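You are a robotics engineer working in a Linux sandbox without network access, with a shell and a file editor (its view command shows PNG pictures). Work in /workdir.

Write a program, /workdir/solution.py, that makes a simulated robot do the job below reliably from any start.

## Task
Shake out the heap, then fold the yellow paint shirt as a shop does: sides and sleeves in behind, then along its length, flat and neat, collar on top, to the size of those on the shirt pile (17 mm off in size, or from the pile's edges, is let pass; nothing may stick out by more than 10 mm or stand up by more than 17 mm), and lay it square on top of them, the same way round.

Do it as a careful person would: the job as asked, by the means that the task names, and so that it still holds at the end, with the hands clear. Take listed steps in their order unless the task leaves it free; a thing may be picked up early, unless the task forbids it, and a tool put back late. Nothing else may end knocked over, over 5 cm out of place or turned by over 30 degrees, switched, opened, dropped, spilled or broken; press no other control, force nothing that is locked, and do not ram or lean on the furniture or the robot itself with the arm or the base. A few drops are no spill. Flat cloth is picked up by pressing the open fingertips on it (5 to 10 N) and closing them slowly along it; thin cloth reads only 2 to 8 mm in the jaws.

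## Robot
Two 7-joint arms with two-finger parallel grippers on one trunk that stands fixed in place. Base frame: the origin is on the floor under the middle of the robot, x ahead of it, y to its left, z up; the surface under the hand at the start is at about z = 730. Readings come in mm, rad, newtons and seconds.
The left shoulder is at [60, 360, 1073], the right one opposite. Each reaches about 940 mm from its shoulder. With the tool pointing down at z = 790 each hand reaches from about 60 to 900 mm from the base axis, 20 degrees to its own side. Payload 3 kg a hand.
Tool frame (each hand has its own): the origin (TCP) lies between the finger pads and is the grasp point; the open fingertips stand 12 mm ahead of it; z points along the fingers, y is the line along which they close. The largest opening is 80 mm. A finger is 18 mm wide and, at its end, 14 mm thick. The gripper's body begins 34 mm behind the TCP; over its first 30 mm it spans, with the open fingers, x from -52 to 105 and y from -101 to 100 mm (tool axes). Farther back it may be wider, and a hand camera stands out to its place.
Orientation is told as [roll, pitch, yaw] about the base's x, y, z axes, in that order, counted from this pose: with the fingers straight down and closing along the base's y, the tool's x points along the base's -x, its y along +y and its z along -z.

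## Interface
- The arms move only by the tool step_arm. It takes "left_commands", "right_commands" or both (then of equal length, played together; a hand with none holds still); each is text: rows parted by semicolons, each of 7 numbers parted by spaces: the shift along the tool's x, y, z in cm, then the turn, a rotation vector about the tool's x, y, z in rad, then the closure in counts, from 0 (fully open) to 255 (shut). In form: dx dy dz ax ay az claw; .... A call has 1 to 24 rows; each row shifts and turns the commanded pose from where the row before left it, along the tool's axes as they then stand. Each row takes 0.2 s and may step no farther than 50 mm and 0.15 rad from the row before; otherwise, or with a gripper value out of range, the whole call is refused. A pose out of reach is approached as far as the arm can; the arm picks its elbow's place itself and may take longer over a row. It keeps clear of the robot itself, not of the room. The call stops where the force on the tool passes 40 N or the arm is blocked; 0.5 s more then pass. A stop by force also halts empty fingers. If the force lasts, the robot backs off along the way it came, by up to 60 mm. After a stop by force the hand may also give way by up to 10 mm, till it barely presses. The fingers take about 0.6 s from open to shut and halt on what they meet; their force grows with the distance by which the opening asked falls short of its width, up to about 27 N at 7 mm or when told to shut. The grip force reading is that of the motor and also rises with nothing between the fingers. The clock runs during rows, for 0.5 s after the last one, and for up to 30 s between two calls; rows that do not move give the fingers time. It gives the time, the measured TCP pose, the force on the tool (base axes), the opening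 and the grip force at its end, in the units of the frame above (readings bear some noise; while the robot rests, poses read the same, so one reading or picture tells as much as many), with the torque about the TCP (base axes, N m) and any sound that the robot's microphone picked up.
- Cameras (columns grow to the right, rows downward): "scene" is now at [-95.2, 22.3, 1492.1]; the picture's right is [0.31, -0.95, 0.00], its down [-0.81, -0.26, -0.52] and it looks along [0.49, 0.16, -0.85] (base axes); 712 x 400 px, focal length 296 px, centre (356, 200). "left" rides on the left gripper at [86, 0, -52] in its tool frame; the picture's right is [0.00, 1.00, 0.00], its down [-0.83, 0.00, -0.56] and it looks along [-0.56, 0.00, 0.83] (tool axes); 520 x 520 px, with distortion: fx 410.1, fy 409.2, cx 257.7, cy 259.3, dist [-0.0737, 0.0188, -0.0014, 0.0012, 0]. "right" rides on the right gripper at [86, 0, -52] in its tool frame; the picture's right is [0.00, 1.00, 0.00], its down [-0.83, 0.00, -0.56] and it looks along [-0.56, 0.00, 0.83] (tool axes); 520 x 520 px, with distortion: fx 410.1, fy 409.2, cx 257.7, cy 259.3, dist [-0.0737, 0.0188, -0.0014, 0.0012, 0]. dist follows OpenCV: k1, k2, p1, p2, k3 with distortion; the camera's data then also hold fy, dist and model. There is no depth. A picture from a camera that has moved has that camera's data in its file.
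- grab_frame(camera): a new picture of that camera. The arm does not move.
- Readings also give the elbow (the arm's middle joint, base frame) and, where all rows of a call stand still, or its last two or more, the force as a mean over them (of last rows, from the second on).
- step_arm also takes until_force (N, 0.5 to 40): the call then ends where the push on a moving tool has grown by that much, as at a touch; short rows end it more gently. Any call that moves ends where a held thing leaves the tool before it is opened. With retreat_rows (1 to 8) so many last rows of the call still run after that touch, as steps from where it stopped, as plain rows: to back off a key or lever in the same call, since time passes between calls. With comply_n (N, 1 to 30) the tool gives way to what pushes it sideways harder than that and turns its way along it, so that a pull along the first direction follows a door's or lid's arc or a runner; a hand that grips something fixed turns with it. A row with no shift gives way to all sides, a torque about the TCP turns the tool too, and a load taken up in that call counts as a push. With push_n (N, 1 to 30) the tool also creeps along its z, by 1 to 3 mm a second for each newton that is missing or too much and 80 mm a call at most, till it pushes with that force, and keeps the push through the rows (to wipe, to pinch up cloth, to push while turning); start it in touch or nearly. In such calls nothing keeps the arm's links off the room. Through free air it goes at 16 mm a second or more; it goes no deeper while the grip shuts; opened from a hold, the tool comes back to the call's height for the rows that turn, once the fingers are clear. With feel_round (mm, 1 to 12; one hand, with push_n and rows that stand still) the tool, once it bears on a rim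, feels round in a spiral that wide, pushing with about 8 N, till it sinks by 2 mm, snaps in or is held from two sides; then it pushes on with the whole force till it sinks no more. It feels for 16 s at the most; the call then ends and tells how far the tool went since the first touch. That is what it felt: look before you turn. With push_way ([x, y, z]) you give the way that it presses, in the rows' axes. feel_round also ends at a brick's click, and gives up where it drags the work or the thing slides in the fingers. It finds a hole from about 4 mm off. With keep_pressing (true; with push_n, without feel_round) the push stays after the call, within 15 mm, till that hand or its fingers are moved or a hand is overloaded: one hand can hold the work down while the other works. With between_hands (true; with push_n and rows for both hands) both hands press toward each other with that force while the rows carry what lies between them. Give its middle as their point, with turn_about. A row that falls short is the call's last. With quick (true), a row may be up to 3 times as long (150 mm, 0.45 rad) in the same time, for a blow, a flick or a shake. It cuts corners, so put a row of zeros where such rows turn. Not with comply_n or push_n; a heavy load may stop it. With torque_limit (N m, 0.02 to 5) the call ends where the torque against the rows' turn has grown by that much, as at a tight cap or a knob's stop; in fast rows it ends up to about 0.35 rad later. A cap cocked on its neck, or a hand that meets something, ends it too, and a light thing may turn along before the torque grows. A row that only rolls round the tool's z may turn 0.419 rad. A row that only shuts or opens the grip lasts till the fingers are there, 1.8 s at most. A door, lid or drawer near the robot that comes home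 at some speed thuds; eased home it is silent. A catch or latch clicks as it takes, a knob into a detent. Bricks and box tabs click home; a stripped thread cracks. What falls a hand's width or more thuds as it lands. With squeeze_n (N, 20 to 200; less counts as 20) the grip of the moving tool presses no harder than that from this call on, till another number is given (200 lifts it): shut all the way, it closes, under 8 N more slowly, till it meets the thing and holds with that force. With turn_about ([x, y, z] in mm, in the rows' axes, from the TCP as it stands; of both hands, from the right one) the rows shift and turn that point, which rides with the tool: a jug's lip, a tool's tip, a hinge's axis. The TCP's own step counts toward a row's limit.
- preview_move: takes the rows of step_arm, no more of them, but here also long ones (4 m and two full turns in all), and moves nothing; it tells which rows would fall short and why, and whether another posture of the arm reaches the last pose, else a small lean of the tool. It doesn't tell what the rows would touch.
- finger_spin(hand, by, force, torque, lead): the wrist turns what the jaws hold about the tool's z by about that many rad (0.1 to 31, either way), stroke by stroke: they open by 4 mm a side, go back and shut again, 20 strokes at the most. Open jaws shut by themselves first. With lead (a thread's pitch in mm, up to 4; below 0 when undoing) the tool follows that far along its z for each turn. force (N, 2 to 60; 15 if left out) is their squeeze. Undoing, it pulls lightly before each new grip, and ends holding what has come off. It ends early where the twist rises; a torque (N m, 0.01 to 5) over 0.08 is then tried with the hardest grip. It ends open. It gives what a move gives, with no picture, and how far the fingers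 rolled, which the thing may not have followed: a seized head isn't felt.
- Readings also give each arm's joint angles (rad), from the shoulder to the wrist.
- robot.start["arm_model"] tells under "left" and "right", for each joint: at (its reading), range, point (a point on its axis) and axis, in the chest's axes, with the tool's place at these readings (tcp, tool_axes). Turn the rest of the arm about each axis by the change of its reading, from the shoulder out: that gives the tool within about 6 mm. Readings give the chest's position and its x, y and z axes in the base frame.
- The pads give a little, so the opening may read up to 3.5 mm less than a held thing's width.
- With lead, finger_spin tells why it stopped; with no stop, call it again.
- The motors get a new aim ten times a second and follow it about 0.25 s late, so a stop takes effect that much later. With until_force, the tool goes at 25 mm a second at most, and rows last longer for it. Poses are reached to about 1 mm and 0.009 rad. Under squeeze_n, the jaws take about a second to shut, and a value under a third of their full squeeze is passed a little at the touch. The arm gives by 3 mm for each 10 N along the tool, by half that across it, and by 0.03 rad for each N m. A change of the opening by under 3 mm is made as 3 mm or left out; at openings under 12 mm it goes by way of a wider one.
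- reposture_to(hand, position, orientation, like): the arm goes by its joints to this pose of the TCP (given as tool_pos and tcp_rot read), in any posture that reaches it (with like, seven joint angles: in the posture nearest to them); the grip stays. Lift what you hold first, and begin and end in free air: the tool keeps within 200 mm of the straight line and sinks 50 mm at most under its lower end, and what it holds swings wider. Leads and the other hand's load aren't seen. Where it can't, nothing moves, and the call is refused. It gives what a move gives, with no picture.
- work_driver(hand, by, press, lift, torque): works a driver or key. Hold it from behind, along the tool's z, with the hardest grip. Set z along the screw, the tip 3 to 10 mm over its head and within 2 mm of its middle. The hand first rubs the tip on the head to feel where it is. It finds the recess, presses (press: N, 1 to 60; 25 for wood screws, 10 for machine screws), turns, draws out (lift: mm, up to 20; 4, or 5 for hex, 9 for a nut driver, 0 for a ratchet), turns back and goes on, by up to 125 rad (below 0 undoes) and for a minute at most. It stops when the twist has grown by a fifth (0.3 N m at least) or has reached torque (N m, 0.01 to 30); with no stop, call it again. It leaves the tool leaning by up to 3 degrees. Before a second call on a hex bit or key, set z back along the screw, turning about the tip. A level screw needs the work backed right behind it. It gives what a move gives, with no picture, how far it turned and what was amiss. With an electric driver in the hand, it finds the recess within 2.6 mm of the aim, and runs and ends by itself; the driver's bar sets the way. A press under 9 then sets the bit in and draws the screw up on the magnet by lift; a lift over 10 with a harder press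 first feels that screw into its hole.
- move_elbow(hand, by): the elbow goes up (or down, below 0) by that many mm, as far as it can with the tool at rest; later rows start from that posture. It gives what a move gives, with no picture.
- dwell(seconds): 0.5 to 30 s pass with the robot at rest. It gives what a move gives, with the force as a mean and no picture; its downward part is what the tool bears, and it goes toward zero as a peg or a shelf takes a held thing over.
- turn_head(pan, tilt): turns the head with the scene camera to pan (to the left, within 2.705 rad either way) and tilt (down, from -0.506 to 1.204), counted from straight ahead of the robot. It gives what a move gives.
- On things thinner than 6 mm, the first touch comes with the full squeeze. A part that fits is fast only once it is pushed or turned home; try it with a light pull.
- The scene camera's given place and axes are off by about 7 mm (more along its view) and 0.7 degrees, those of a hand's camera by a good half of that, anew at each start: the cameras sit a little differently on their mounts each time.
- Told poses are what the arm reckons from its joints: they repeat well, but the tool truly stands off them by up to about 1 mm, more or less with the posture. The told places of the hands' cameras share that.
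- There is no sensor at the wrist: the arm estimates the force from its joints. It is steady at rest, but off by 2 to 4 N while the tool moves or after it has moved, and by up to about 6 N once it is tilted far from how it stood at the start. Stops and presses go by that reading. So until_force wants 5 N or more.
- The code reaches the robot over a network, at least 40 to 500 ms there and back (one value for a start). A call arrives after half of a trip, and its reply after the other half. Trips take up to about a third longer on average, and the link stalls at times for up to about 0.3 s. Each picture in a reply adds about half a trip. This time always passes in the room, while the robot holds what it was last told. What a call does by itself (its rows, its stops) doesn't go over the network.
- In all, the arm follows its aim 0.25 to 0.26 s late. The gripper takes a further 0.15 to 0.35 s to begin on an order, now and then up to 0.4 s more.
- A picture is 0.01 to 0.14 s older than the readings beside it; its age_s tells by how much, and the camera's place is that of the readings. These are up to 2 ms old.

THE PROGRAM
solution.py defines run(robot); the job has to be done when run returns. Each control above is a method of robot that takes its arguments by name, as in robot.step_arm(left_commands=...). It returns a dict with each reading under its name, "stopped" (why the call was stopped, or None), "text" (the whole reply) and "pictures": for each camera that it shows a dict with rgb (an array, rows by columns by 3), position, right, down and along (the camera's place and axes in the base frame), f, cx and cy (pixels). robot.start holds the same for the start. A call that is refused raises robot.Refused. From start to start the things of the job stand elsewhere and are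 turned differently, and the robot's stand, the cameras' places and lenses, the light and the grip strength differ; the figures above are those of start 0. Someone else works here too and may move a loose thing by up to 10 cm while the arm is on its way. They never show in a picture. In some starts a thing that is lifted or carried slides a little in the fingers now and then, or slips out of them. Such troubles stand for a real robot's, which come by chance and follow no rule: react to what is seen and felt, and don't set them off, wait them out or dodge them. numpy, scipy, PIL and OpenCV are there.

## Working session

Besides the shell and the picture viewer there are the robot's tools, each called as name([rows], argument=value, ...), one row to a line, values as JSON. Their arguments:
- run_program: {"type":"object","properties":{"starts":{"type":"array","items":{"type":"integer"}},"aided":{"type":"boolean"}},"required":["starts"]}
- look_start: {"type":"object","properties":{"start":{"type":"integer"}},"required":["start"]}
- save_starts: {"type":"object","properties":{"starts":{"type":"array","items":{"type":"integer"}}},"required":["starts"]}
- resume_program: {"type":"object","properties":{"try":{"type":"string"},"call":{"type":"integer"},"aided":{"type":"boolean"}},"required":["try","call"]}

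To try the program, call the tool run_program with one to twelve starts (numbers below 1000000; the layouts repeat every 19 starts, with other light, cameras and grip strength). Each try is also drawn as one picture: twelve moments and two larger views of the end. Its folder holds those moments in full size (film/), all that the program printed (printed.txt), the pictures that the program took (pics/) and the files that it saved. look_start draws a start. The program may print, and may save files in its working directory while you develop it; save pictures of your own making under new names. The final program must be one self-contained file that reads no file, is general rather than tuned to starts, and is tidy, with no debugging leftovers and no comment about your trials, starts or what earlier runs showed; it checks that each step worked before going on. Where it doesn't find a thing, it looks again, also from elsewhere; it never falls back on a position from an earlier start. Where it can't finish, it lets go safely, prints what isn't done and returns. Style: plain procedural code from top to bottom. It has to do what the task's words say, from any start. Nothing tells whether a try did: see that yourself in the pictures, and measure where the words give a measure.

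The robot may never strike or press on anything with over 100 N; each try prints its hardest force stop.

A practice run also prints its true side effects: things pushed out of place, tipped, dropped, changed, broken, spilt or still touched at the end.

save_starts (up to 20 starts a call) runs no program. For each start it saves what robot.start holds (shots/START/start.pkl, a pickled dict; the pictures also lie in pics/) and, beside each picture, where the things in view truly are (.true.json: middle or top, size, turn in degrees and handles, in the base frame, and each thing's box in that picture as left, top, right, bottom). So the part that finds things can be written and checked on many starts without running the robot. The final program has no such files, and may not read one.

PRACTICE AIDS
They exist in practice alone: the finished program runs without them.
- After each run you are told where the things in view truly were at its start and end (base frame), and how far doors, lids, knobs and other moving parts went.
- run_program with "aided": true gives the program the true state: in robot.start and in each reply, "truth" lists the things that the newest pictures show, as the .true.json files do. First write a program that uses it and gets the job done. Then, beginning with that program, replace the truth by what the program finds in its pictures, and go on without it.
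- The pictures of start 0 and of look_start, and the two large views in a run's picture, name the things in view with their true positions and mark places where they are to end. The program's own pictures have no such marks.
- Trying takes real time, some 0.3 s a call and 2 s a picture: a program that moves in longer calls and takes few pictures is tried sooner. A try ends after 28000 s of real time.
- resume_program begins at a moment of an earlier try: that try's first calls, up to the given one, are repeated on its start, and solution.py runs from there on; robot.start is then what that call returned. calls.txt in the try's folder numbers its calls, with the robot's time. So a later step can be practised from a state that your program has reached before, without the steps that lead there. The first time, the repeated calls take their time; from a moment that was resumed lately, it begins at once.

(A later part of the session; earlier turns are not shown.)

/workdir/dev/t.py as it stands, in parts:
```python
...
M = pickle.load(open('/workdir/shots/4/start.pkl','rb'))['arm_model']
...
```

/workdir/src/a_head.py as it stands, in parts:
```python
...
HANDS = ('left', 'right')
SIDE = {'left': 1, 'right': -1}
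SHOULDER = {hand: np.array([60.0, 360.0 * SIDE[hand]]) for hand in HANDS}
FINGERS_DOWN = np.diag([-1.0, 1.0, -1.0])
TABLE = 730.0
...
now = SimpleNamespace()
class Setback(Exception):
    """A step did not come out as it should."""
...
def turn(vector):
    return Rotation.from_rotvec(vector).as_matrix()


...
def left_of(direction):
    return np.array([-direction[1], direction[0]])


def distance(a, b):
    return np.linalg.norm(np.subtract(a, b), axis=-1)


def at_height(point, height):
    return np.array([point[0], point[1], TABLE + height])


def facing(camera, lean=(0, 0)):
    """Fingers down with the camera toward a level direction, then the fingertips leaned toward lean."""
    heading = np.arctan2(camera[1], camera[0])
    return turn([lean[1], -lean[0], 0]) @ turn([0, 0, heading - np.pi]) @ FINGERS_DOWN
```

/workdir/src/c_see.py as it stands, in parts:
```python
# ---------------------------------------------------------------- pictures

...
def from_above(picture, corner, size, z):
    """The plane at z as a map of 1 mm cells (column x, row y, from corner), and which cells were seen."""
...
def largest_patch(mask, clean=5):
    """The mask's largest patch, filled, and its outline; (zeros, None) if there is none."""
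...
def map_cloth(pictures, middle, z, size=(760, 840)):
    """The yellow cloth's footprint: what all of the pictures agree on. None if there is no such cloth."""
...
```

View /tmp/m.png

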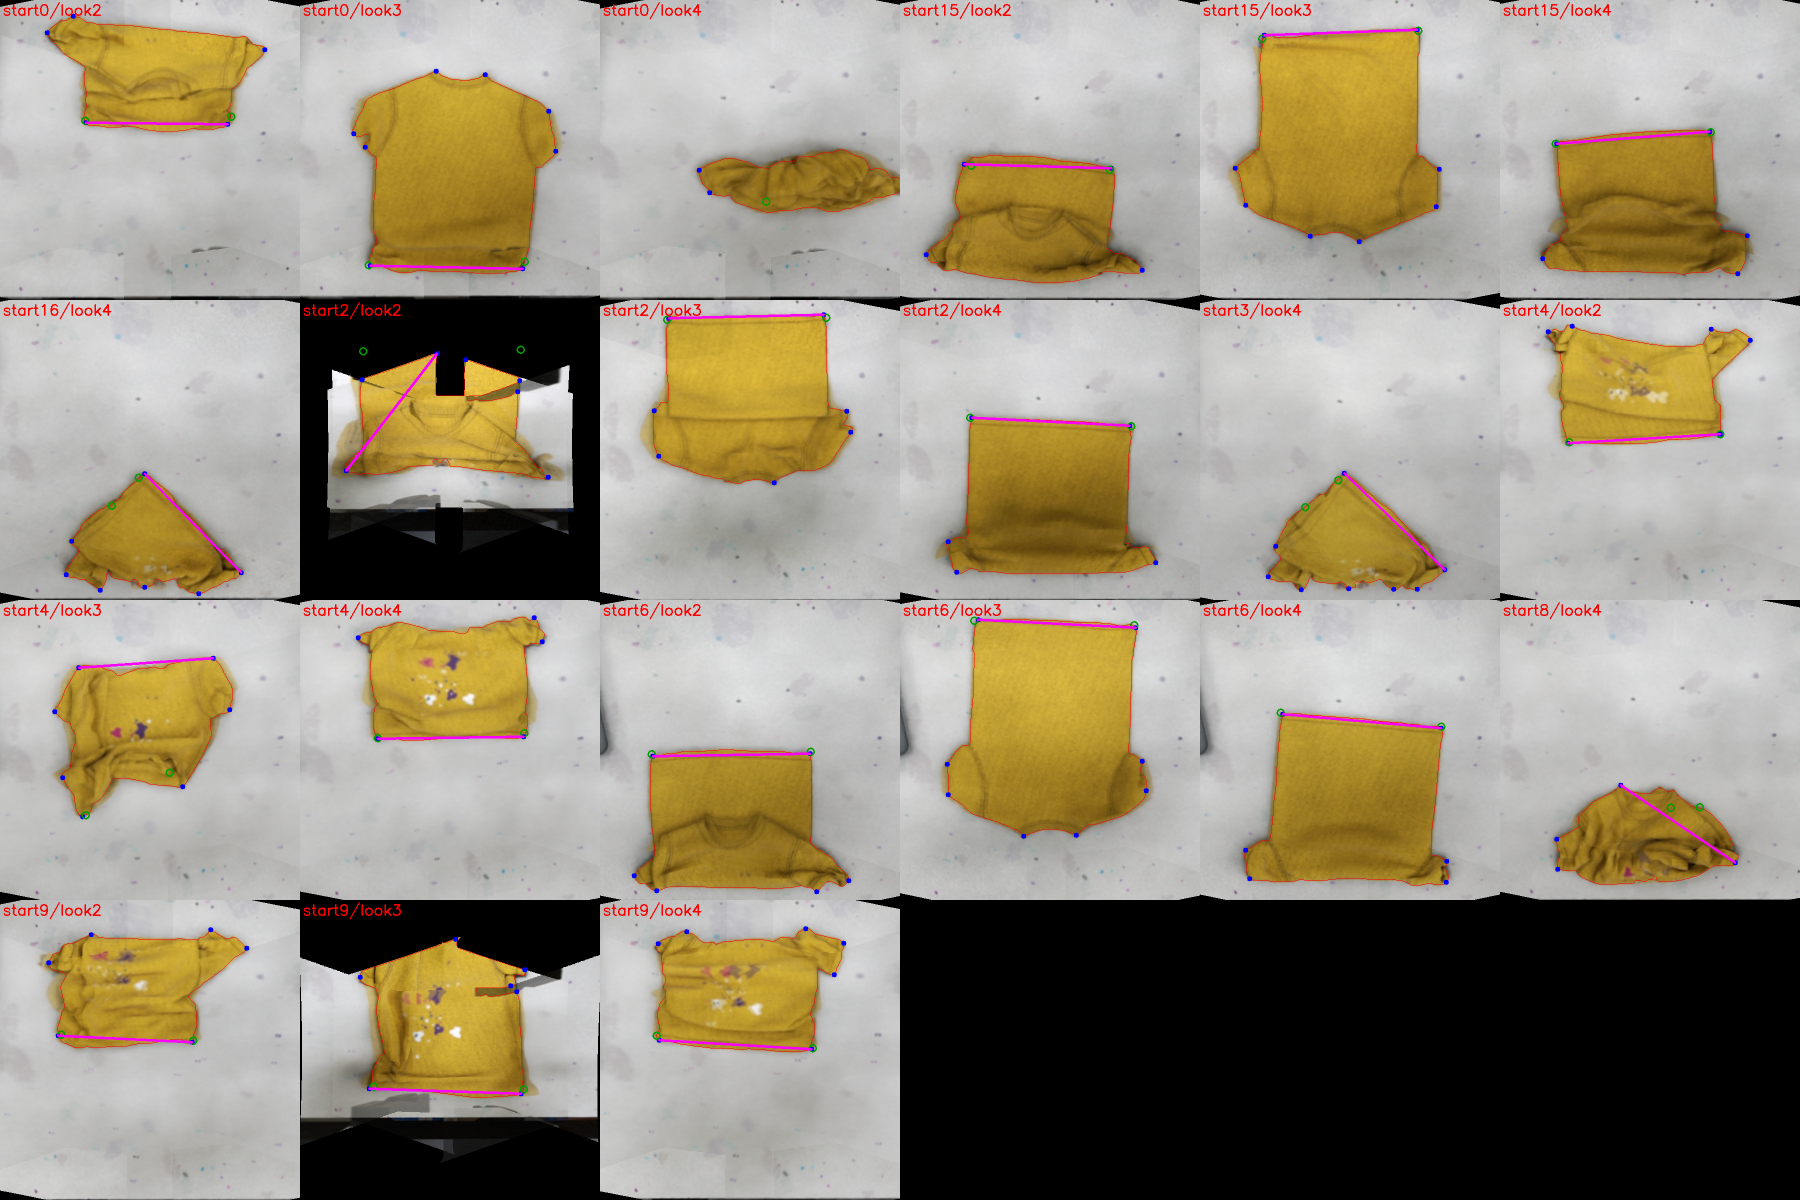

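```bash
cd /workdir/src && cat > b_move.py <<'E'
# ---------------------------------------------------------------- moving

def call(control, **arguments):
    reply = getattr(now.robot, control)(**arguments)
    now.reading = {**now.reading, **reply}
    return reply


def pose(hand):
    tilt = Rotation.from_euler('xyz', now.reading[hand + '_tcp_rot']).as_matrix()
    return np.array(now.reading[hand + '_tool_pos'], float), tilt @ FINGERS_DOWN


def follow_aim(cut_short):
    """Keeps the commanded poses in step with the robot's, which start anew after a stop."""
    for hand in HANDS:
        (aim, aim_turn), (place, place_turn) = now.aim[hand], pose(hand)
        free = place[2] > TABLE + 90 and np.linalg.norm(now.reading[hand + '_force']) < 6
        share = 1.0 if cut_short or distance(aim, place) > 15 else 0.3 if free else 0.0
        slip = Rotation.from_matrix(place_turn @ aim_turn.T).as_rotvec()
        now.aim[hand] = aim + share * (place - aim), turn(share * slip) @ aim_turn


def play(paths, **options):
    """Runs each hand through its list of (position, rotation, opening), one row each."""
    for first in range(0, len(next(iter(paths.values()))), 24):
        commands = {}
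        for hand, path in paths.items():
            rows = []
            for place, rotation, opening in path[first:first + 24]:
                aim, aim_turn = now.aim[hand]
                row = *(aim_turn.T @ (place - aim) / 10), *Rotation.from_matrix(aim_turn.T @ rotation).as_rotvec()
                rows.append(' '.join(f'{value:.4f}' for value in row) + f' {round(255 * (1 - opening / 80))}')
                now.aim[hand], now.opening[hand] = (place, rotation), opening
            commands[hand + '_commands'] = ';'.join(rows)
        reply = call('step_arm', **commands, **options)
        fell_short = 'out of reach' in reply['text']
        follow_aim(fell_short or bool(reply['stopped']))
        if reply['stopped'] and 'as much as was asked' in reply['stopped']:
            return
        if fell_short or reply['stopped']:
            raise Setback(reply['stopped'] or 'a move was out of reach')


def move(*waypoints, **options):
    """Goes through waypoints, each {hand: (position, rotation, opening)}; what is None or left out stays.

    A waypoint's 'step' is its longest row in mm.
    """
    hands = [hand for hand in HANDS if any(hand in waypoint for waypoint in waypoints)]
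    last = {hand: (*now.aim[hand], now.opening[hand]) for hand in hands}
    paths = {hand: [] for hand in hands}
    for waypoint in waypoints:
        goal = {hand: [old if new is None else new for old, new in zip(last[hand], (*waypoint.get(hand, ()), None, None, None))]
                for hand in hands}
        swing = {hand: Rotation.from_matrix(goal[hand][1] @ last[hand][1].T).as_rotvec() for hand in hands}
        rows = int(max(max(distance(goal[hand][0], last[hand][0]) / waypoint.get('step', 45),
                           np.linalg.norm(swing[hand]) / 0.14) for hand in hands)) + 1
        for hand in hands:
            place, rotation, _ = last[hand]
            paths[hand] += [(place + (goal[hand][0] - place) * part, turn(swing[hand] * part) @ rotation, goal[hand][2])
                            for part in np.arange(1, rows + 1) / rows]
        last = goal
    play(paths, **options)


def shifted(hands, shift, **extra):
    return {**{hand: (now.aim[hand][0] + shift,) for hand in hands}, **extra}


def set_opening(hands, opening):
    move({hand: (None, None, opening) for hand in hands})


def abreast(x, height, span, forward=0.0, inward=0.0):
    """Both hands side by side over the work lane, cameras outward."""
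    return {hand: (at_height((x, now.lane + side * span / 2), height), facing((0, side), (forward, -side * inward)))
            for hand, side in SIDE.items()}


def reach_lean(hand, point, closing):
    """The lean, at right angles to the closing line, that a hand needs to reach a far point on the table."""
    outward = point - SHOULDER[hand]
    way = left_of(closing) * np.sign(left_of(closing) @ outward)
    return way * np.clip((np.linalg.norm(outward) - 740) / 200, 0, 0.4)


def set_posture(hand, like):
    """Brings the elbow back to its usual place, with the hand where it is."""
    call('reposture_to', hand=hand, position=list(now.reading[hand + '_tool_pos']),
         orientation=list(now.reading[hand + '_tcp_rot']), like=list(like))
    now.aim[hand] = pose(hand)


E
cd /workdir; cat > dev/fake.py <<'E'
import pickle
def chain(model, q):
    R, t = np.eye(3), np.array([0, 0, 1073.0]); P, A = [], []
    for p, a, d in zip(model['point'], model['axis'], np.asarray(q)-model['at']):
        P.append(R@p+t); A.append(R@a); T = turn(np.asarray(a)*d)
        t = t+R@(p-T@p); R = R@T
    P, A = np.array(P), np.array(A); tcp = R@model['tcp']+t
    return tcp, R@np.array(model['tool_axes']).T, np.vstack([np.cross(A, tcp-P).T/1000, A.T]), P
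def ik(model,q,p,R,n=8):
    q=np.array(q,float); lim=np.array(model['range'])
    for _ in range(n):
        t,Q,J,P=chain(model,q); e=np.concatenate([(p-t)/1000,Rotation.from_matrix(R@Q.T).as_rotvec()])
        if np.linalg.norm(e)<2e-4: break
        dq=J.T@np.linalg.solve(J@J.T+1e-4*np.eye(6),e); dq*=min(1,0.15/abs(dq).max()); q=np.clip(q+dq,lim[:,0],lim[:,1])
    t,Q,J,P=chain(model,q)
    return q,np.linalg.norm(p-t),Rotation.from_matrix(R@Q.T).magnitude(),P
class Fake:
    class Refused(Exception): pass
    def __init__(s,k):
        s.start=pickle.load(open(f'/workdir/shots/{k}/start.pkl','rb'))
        s.M={h:{k:np.array(v) for k,v in m.items()} for h,m in s.start['arm_model'].items()}
        s.q={h:np.array(s.start[h+'_joint angles']) for h in HANDS}; s.cmd={h:chain(s.M[h],s.q[h])[:2] for h in HANDS}; s.w={h:80 for h in HANDS}; s.t=0; s.trace=[]; s.verbose=True
    def reply(s,text=''):
        r={'stopped':None,'text':text,'time_s':s.t}
        for h in HANDS:
            t,Q,J,P=chain(s.M[h],s.q[h]); r[h+'_tool_pos']=t; r[h+'_tcp_rot']=Rotation.from_matrix(Q@FINGERS_DOWN).as_euler('xyz'); r[h+'_force']=[0,0,8 if t[2]<760 else 0]; r[h+'_width']=max(s.w[h],4); r[h+'_joint angles']=s.q[h]; r[h+'_elbow']=P[3]
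        return r
    def step_arm(s,**k):
        info=''; n=0
        for h in HANDS:
            if h+'_commands' not in k: continue
            rows=[np.array(r.split(),float) for r in k[h+'_commands'].split(';')]; n=len(rows); assert n<=24
            worst=0; ey=[]; marg=9; dqm=0
            for r in rows:
                m=3 if k.get('quick') else 1
                assert np.linalg.norm(r[:3])<=5*m and np.linalg.norm(r[3:6])<=0.15*m and 0<=r[6]<=255,r
                p,R=s.cmd[h]; q0=s.q[h]
                for f in (1/3,2/3,1): s.q[h],e,a,P=ik(s.M[h],s.q[h],p+R@r[:3]*10*f,R@turn(r[3:6]*f))
                s.cmd[h]=p+R@r[:3]*10,R@turn(r[3:6]); s.w[h]=80*(1-r[6]/255); worst=max(worst,e+a*200); ey.append(P[3]); dqm=max(dqm,abs(s.q[h]-q0).max())
                lim=s.M[h]['range']; marg=min(marg,np.minimum(s.q[h]-lim[:,0],lim[:,1]-s.q[h]).min())
            ey=np.array(ey); s.trace.append((h,worst,ey[:,1].max(),marg))
            info+=f" | {h[0]} {np.round(s.cmd[h][0]).astype(int)} err{worst:.0f} ey{ey[:,1].min():.0f}..{ey[:,1].max():.0f} ex{ey[:,0].min():.0f} m{marg:.2f} dq{dqm:.2f} q{np.round(s.q[h],1)}"
        s.t+=0.2*n+0.7
        if s.verbose: print(f'{s.t:5.1f}',info)
        return s.reply()
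    def reposture_to(s,hand,position,orientation,like):
        R=Rotation.from_euler('xyz',orientation).as_matrix()@FINGERS_DOWN
        s.q[hand]=ik(s.M[hand],like,np.array(position),R,100)[0]; s.cmd[hand]=np.array(position),R
        if s.verbose: print('   reposture',hand,np.round(s.q[hand],2))
        return s.reply()
    def __getattr__(s,n): return lambda **k: s.reply()
def begin(k,lane=-50):
    r=Fake(k); now.robot=r; now.reading=r.reply(); now.aim={h:pose(h) for h in HANDS}; now.opening={h:80 for h in HANDS}; now.lane=lane; return r
E
cat > /tmp/t2.py <<'E'
for f in ('src/a_head.py','src/b_move.py','dev/fake.py'): exec(open(f).read())
np.set_printoptions(precision=1,suppress=True,linewidth=250)
for q1 in (-0.5,-0.2,0.1,0.4):
    r=begin(0); r.verbose=False
    move(abreast(560,420,400,0,-0.25)); r.verbose=True
    print('q1',q1)
    for h in HANDS:
        s=SIDE[h]; like=np.array(r.q[h]); like[0]=-q1*s*-1*-1; like[2]=r.q[h][0]+r.q[h][2]-like[0]; set_posture(h,like)
    for k in range(2):
        move(abreast(450,170,280),abreast(450,12,280))
        move(abreast(450,100,280),abreast(400,470,280))
        move(abreast(290,440,300))
        move(abreast(720,60,300,0.3),abreast(770,24,300,0.2))
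        move(abreast(780,120,300,0.2),abreast(560,420,400,0,-0.25))
E
python /tmp/t2.py
```

```text
q1 -0.5
   reposture left [ 0.5  0.  -0.   1.8 -0.2  1.4 -1. ]
   reposture right [-0.5 -0.2  0.8  2.  -0.1  1.3 -1.3]
  6.0  | l [450  90 742] err0 ey234..326 ex120 m0.55 dq0.13 q[ 0.6  0.5  0.   2.4 -0.   0.2 -0.9] | r [ 450 -190  742] err0 ey-359..-303 ex72 m0.39 dq0.28 q[-0.1  0.5  0.3  2.5 -0.8  0.2 -0.6]
  8.9  | l [ 400   90 1200] err0 ey253..382 ex18 m0.53 dq0.13 q[ 0.6 -0.4  0.1  2.2  0.   1.4 -0.9] | r [ 400 -190 1200] err0 ey-360..-275 ex-70 m0.37 dq0.34 q[-0.3 -0.7  0.5  2.3  0.3  1.5 -1.4]
 10.2  | l [ 290  100 1170] err0 ey399..434 ex-56 m0.59 dq0.11 q[ 0.7 -0.7  0.1  2.4  0.1  1.4 -0.8] | r [ 290 -200 1170] err0 ey-291..-278 ex-172 m0.49 dq0.12 q[-0.1 -1.1  0.5  2.6  0.4  1.6 -1.4]
 13.9  | l [770 100 754] err0 ey249..419 ex-39 m0.54 dq0.19 q[ 0.3  1.   0.   1.4 -0.2  0.6 -1.1] | r [ 770 -200  754] err0 ey-402..-265 ex-153 m0.41 dq0.47 q[-0.2  1.1  0.5  1.5 -0.9  0.6 -0.8]
 17.0  | l [ 560  150 1150] err0 ey259..321 ex135 m0.77 dq0.12 q[ 0.4  0.   0.1  1.8 -0.2  1.4 -1. ] | r [ 560 -250 1150] err0 ey-404..-301 ex92 m0.73 dq0.14 q[-0.7 -0.2  0.9  2.  -0.1  1.3 -1.3]
 19.9  | l [450  90 742] err0 ey241..325 ex120 m0.55 dq0.13 q[ 0.5  0.5  0.1  2.4 -0.1  0.2 -0.9] | r [ 450 -190  742] err0 ey-375..-286 ex67 m0.39 dq0.39 q[-0.2  0.5  0.4  2.5 -0.9  0.3 -0.5]
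 22.8  | l [ 400   90 1200] err0 ey260..373 ex12 m0.53 dq0.13 q[ 0.5 -0.4  0.1  2.2  0.1  1.4 -0.9] | r [ 400 -190 1200] err0 ey-375..-253 ex-72 m0.37 dq0.44 q[-0.4 -0.7  0.6  2.3  0.4  1.5 -1.5]
 24.1  | l [ 290  100 1170] err0 ey389..422 ex-67 m0.60 dq0.10 q[ 0.6 -0.7  0.2  2.4  0.1  1.4 -0.9] | r [ 290 -200 1170] err0 ey-268..-256 ex-174 m0.49 dq0.12 q[-0.2 -1.1  0.5  2.5  0.5  1.6 -1.5]
 27.8  | l [770 100 754] err0 ey258..408 ex-49 m0.54 dq0.19 q[ 0.3  1.   0.1  1.4 -0.3  0.6 -1. ] | r [ 770 -200  754] err0 ey-416..-243 ex-155 m0.42 dq0.72 q[-0.3  1.1  0.6  1.5 -1.   0.7 -0.8]
 30.9  | l [ 560  150 1150] err0 ey268..321 ex136 m0.77 dq0.12 q[ 0.3  0.   0.2  1.8 -0.2  1.4 -1. ] | r [ 560 -250 1150] err0 ey-415..-286 ex89 m0.70 dq0.19 q[-0.8 -0.2  1.   2.  -0.   1.3 -1.4]
q1 -0.2
   reposture left [ 0.2  0.   0.3  1.8 -0.2  1.4 -1. ]
   reposture right [-0.2 -0.1  0.5  2.  -0.2  1.3 -1.2]
  6.0  | l [450  90 742] err0 ey260..323 ex118 m0.55 dq0.13 q[ 0.4  0.5  0.1  2.4 -0.3  0.2 -0.7] | r [ 450 -190  742] err0 ey-337..-320 ex79 m0.39 dq0.19 q[ 0.1  0.5  0.2  2.5 -0.6  0.2 -0.7]
  8.9  | l [ 400   90 1200] err0 ey278..351 ex-3 m0.53 dq0.13 q[ 0.3 -0.4  0.3  2.2  0.1  1.4 -1. ] | r [ 400 -190 1200] err0 ey-338..-313 ex-62 m0.37 dq0.22 q[-0.1 -0.6  0.4  2.3  0.2  1.5 -1.3]
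 10.2  | l [ 290  100 1170] err0 ey362..390 ex-93 m0.60 dq0.10 q[ 0.4 -0.7  0.4  2.4  0.2  1.4 -1. ] | r [ 290 -200 1170] err0 ey-340..-322 ex-164 m0.48 dq0.12 q[ 0.  -1.   0.4  2.6  0.3  1.5 -1.3]
 13.9  | l [770 100 754] err0 ey284..378 ex-73 m0.54 dq0.19 q[ 0.2  1.   0.2  1.4 -0.5  0.6 -0.9] | r [ 770 -200  754] err0 ey-365..-306 ex-144 m0.40 dq0.23 q[-0.1  1.   0.4  1.5 -0.6  0.5 -1. ]
 17.0  | l [ 560  150 1150] err0 ey290..322 ex136 m0.75 dq0.12 q[ 0.1  0.   0.4  1.8 -0.2  1.4 -1. ] | r [ 560 -250 1150] err0 ey-371..-323 ex98 m0.80 dq0.12 q[-0.3 -0.1  0.6  2.  -0.2  1.3 -1.3]
 19.9  | l [450  90 742] err0 ey270..322 ex118 m0.55 dq0.13 q[ 0.3  0.5  0.2  2.4 -0.4  0.2 -0.6] | r [ 450 -190  742] err0 ey-346..-315 ex76 m0.39 dq0.24 q[ 0.   0.5  0.2  2.5 -0.7  0.2 -0.7]
 22.8  | l [ 400   90 1200] err0 ey287..340 ex-10 m0.53 dq0.13 q[ 0.2 -0.4  0.4  2.1  0.2  1.4 -1.1] | r [ 400 -190 1200] err0 ey-347..-296 ex-66 m0.37 dq0.28 q[-0.2 -0.7  0.5  2.3  0.3  1.5 -1.4]
 24.1  | l [ 290  100 1170] err0 ey349..374 ex-104 m0.60 dq0.11 q[ 0.3 -0.8  0.4  2.4  0.3  1.4 -1. ] | r [ 290 -200 1170] err0 ey-316..-301 ex-169 m0.48 dq0.12 q[-0.  -1.   0.4  2.6  0.4  1.6 -1.4]
 27.8  | l [770 100 754] err0 ey297..362 ex-84 m0.54 dq0.19 q[ 0.1  1.1  0.3  1.4 -0.6  0.6 -0.9] | r [ 770 -200  754] err0 ey-381..-289 ex-149 m0.41 dq0.31 q[-0.2  1.   0.5  1.5 -0.8  0.6 -0.9]
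 30.9  | l [ 560  150 1150] err0 ey301..324 ex136 m0.73 dq0.12 q[-0.   0.   0.5  1.8 -0.2  1.4 -1. ] | r [ 560 -250 1150] err0 ey-386..-315 ex96 m0.77 dq0.12 q[-0.5 -0.2  0.8  2.  -0.1  1.3 -1.3]
q1 0.1
   reposture left [-0.1  0.   0.6  1.8 -0.2  1.4 -1. ]
   reposture right [ 0.1 -0.1  0.2  2.  -0.2  1.3 -1.2]
  6.0  | l [450  90 742] err0 ey287..321 ex116 m0.55 dq0.14 q[ 0.2  0.5  0.3  2.4 -0.6  0.3 -0.5] | r [ 450 -190  742] err0 ey-340..-294 ex84 m0.39 dq0.13 q[ 0.3  0.5  0.1  2.6 -0.3  0.1 -1. ]
  8.9  | l [ 400   90 1200] err0 ey304..318 ex-22 m0.53 dq0.17 q[ 0.  -0.5  0.5  2.1  0.2  1.4 -1.1] | r [ 400 -190 1200] err0 ey-364..-310 ex-47 m0.37 dq0.15 q[ 0.2 -0.6  0.2  2.3  0.1  1.4 -1.2]
 10.2  | l [ 290  100 1170] err0 ey324..345 ex-122 m0.61 dq0.11 q[ 0.1 -0.8  0.5  2.4  0.4  1.5 -1.1] | r [ 290 -200 1170] err0 ey-398..-374 ex-144 m0.47 dq0.12 q[ 0.3 -0.9  0.2  2.6  0.2  1.5 -1.2]
 13.9  | l [770 100 754] err0 ey304..339 ex-101 m0.55 dq0.22 q[ 0.   1.1  0.4  1.4 -0.7  0.7 -0.8] | r [ 770 -200  754] err0 ey-388..-317 ex-124 m0.39 dq0.17 q[ 0.1  0.9  0.2  1.5 -0.4  0.5 -1.1]
 17.0  | l [ 560  150 1150] err0 ey320..342 ex136 m0.70 dq0.12 q[-0.2  0.   0.7  1.8 -0.2  1.4 -1. ] | r [ 560 -250 1150] err0 ey-337..-327 ex102 m0.84 dq0.12 q[ 0.  -0.1  0.3  2.  -0.2  1.3 -1.2]
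 19.9  | l [450  90 742] err0 ey300..324 ex115 m0.56 dq0.18 q[ 0.1  0.6  0.4  2.4 -0.7  0.3 -0.5] | r [ 450 -190  742] err0 ey-337..-301 ex83 m0.39 dq0.13 q[ 0.2  0.5  0.1  2.6 -0.3  0.1 -0.9]
 22.8  | l [ 400   90 1200] err0 ey297..325 ex-30 m0.53 dq0.21 q[-0.1 -0.5  0.6  2.1  0.3  1.4 -1.2] | r [ 400 -190 1200] err0 ey-352..-317 ex-52 m0.37 dq0.14 q[ 0.1 -0.6  0.3  2.3  0.1  1.4 -1.3]
 24.1  | l [ 290  100 1170] err0 ey306..326 ex-132 m0.62 dq0.11 q[ 0.1 -0.8  0.6  2.4  0.4  1.5 -1.1] | r [ 290 -200 1170] err0 ey-382..-359 ex-151 m0.47 dq0.12 q[ 0.2 -0.9  0.3  2.6  0.2  1.5 -1.2]
 27.8  | l [770 100 754] err0 ey289..355 ex-112 m0.55 dq0.29 q[-0.   1.1  0.5  1.3 -0.8  0.7 -0.8] | r [ 770 -200  754] err0 ey-372..-328 ex-131 m0.40 dq0.17 q[ 0.   1.   0.2  1.5 -0.4  0.5 -1.1]
 30.9  | l [ 560  150 1150] err0 ey323..356 ex137 m0.67 dq0.12 q[-0.4  0.   0.9  1.8 -0.2  1.4 -1. ] | r [ 560 -250 1150] err0 ey-345..-334 ex101 m0.83 dq0.12 q[-0.1 -0.1  0.4  2.  -0.2  1.3 -1.2]
q1 0.4
   reposture left [-0.4  0.   0.9  1.8 -0.2  1.4 -1. ]
   reposture right [ 0.4 -0.1 -0.1  2.  -0.2  1.4 -1.2]
  6.0  | l [450  90 742] err0 ey312..336 ex112 m0.56 dq0.21 q[ 0.   0.6  0.4  2.4 -0.8  0.3 -0.4] | r [ 450 -190  742] err0 ey-355..-270 ex90 m0.39 dq0.13 q[ 0.4  0.5 -0.   2.6  0.1  0.1 -1.2]
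  8.9  | l [ 400   90 1200] err0 ey281..336 ex-38 m0.53 dq0.27 q[-0.2 -0.6  0.7  2.1  0.3  1.5 -1.2] | r [ 400 -190 1200] err0 ey-411..-285 ex-26 m0.37 dq0.15 q[ 0.5 -0.6 -0.   2.3 -0.   1.4 -1.1]
 10.2  | l [ 290  100 1170] err0 ey287..305 ex-140 m0.62 dq0.11 q[-0.  -0.9  0.6  2.4  0.5  1.5 -1.2] | r [ 290 -200 1170] err0 ey-460..-427 ex-111 m0.46 dq0.12 q[ 0.5 -0.9  0.   2.6  0.   1.5 -1. ]
 13.9  | l [770 100 754] err0 ey270..373 ex-121 m0.56 dq0.45 q[-0.1  1.1  0.6  1.3 -0.9  0.7 -0.7] | r [ 770 -200  754] err0 ey-447..-280 ex-94 m0.39 dq0.18 q[ 0.3  0.9 -0.   1.6 -0.   0.5 -1.3]
 17.0  | l [ 560  150 1150] err0 ey324..371 ex137 m0.63 dq0.13 q[-0.6  0.   1.1  1.8 -0.2  1.4 -1. ] | r [ 560 -250 1150] err0 ey-348..-289 ex105 m0.86 dq0.12 q[ 0.4 -0.1 -0.1  2.  -0.3  1.3 -1.2]
 19.9  | l [450  90 742] err0 ey306..349 ex109 m0.56 dq0.22 q[-0.   0.6  0.5  2.4 -0.9  0.4 -0.3] | r [ 450 -190  742] err0 ey-353..-271 ex89 m0.39 dq0.13 q[ 0.4  0.5 -0.   2.6  0.1  0.1 -1.2]
 22.8  | l [ 400   90 1200] err0 ey263..349 ex-45 m0.53 dq0.37 q[-0.3 -0.6  0.8  2.1  0.4  1.5 -1.3] | r [ 400 -190 1200] err0 ey-408..-287 ex-28 m0.37 dq0.15 q[ 0.5 -0.6 -0.   2.3 -0.   1.4 -1.1]
 24.1  | l [ 290  100 1170] err0 ey270..287 ex-147 m0.63 dq0.11 q[-0.1 -0.9  0.7  2.4  0.5  1.5 -1.3] | r [ 290 -200 1170] err0 ey-455..-423 ex-114 m0.46 dq0.12 q[ 0.5 -0.9  0.1  2.6  0.   1.5 -1. ]
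 27.8  | l [770 100 754] err0 ey148..276 ex-128 m0.28 dq0.58 q[-2.3 -1.1  2.6  1.4  0.7  0.7 -1.5] | r [ 770 -200  754] err0 ey-443..-282 ex-97 m0.39 dq0.18 q[ 0.2  0.9 -0.   1.6 -0.1  0.5 -1.3]
 30.9  | l [ 560  150 1150] err0 ey167..317 ex133 m0.31 dq0.15 q[-1.5 -0.   1.9  1.8 -0.2  1.4 -1.1] | r [ 560 -250 1150] err0 ey-347..-292 ex105 m0.86 dq0.12 q[ 0.4 -0.1 -0.   2.  -0.3  1.3 -1.2]
```

```bash
cd /workdir; cat > /tmp/t3.py <<'E'
import pickle,glob,time,sys
exec(open('src/a_head.py').read()); exec(open('src/c_see.py').read())
ims=[]
for f in sorted(glob.glob('runs/005_start*/look1.pkl')):
    pics,tr=pickle.load(open(f,'rb'))
    P=[]
    for h,p in pics.items():
        p={k:(np.array(v) if k in('position','right','down','along') else v) for k,v in p.items()}
        A=np.column_stack([p['right'],p['down'],p['along']]); B=np.array([[0,1,0],[-.83,0,-.56],[-.56,0,.83]]).T
        R=A@np.linalg.inv(B); p['tool']=(p['position']-R@[86,0,-52],R); p['opening']=80; P.append(p)
    c=map_cloth(P,(P[0]['position'][:2]+P[1]['position'][:2])/2,733)
    if c is None: continue
    best=np.max([np.where(s,m.min(2),0) for m,s in c.maps],0)
    im=cv2.applyColorMap(np.clip(best*200,0,255).astype(np.uint8),cv2.COLORMAP_JET); im[best<0.62]//=3
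    im=np.ascontiguousarray(im.transpose(1,0,2)[::-1,::-1]).copy()
    cv2.putText(im,f[9:-4],(5,30),0,1,(255,255,255),2); ims.append(cv2.resize(im,(420,380),interpolation=cv2.INTER_AREA))
while len(ims)%4: ims.append(ims[0]*0)
cv2.imwrite('/tmp/m.png',np.vstack([np.hstack(ims[i:i+4]) for i in range(0,len(ims),4)]))
for s in range(19):
    p=pickle.load(open(f'shots/{s}/start.pkl','rb'))['pictures']['scene']; p={k:(np.array(v) if k in('position','right','down','along') else v) for k,v in p.items()}
    col,seen=from_above(p,(350,-760),(750,600),765); m=(col[...,2]>1.3*col[...,1])&(col[...,0]>1.15*col[...,1])&seen
    pa,o=largest_patch(m); 
    if o is not None: o=o+(350,-760); print(s,pa.sum(),np.round(np.array(cv2.minAreaRect(o.astype(np.float32))[0])),o[:,1].max(),o[:,0].max())
E
python /tmp/t3.py
```

```text
0 35298 [ 645. -529.] -430.0 754.0
1 35854 [ 652. -419.] -299.0 771.0
2 35272 [ 574. -487.] -371.0 701.0
3 39037 [ 745. -547.] -423.0 872.0
4 38389 [ 658. -524.] -415.0 777.0
5 36965 [ 544. -453.] -358.0 659.0
6 35311 [ 708. -500.] -400.0 820.0
7 35125 [ 667. -541.] -437.0 784.0
8 36288 [ 815. -491.] -387.0 930.0
9 37395 [ 592. -511.] -388.0 714.0
10 34737 [ 583. -479.] -376.0 700.0
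11 38098 [ 641. -417.] -303.0 760.0
12 36331 [ 457. -577.] -468.0 577.0
13 36451 [ 663. -508.] -397.0 788.0
14 35219 [ 638. -514.] -424.0 745.0
15 34307 [ 784. -509.] -402.0 909.0
16 39038 [ 749. -610.] -509.0 867.0
17 37399 [ 518. -565.] -446.0 635.0
18 37043 [ 620. -492.] -392.0 740.0
```

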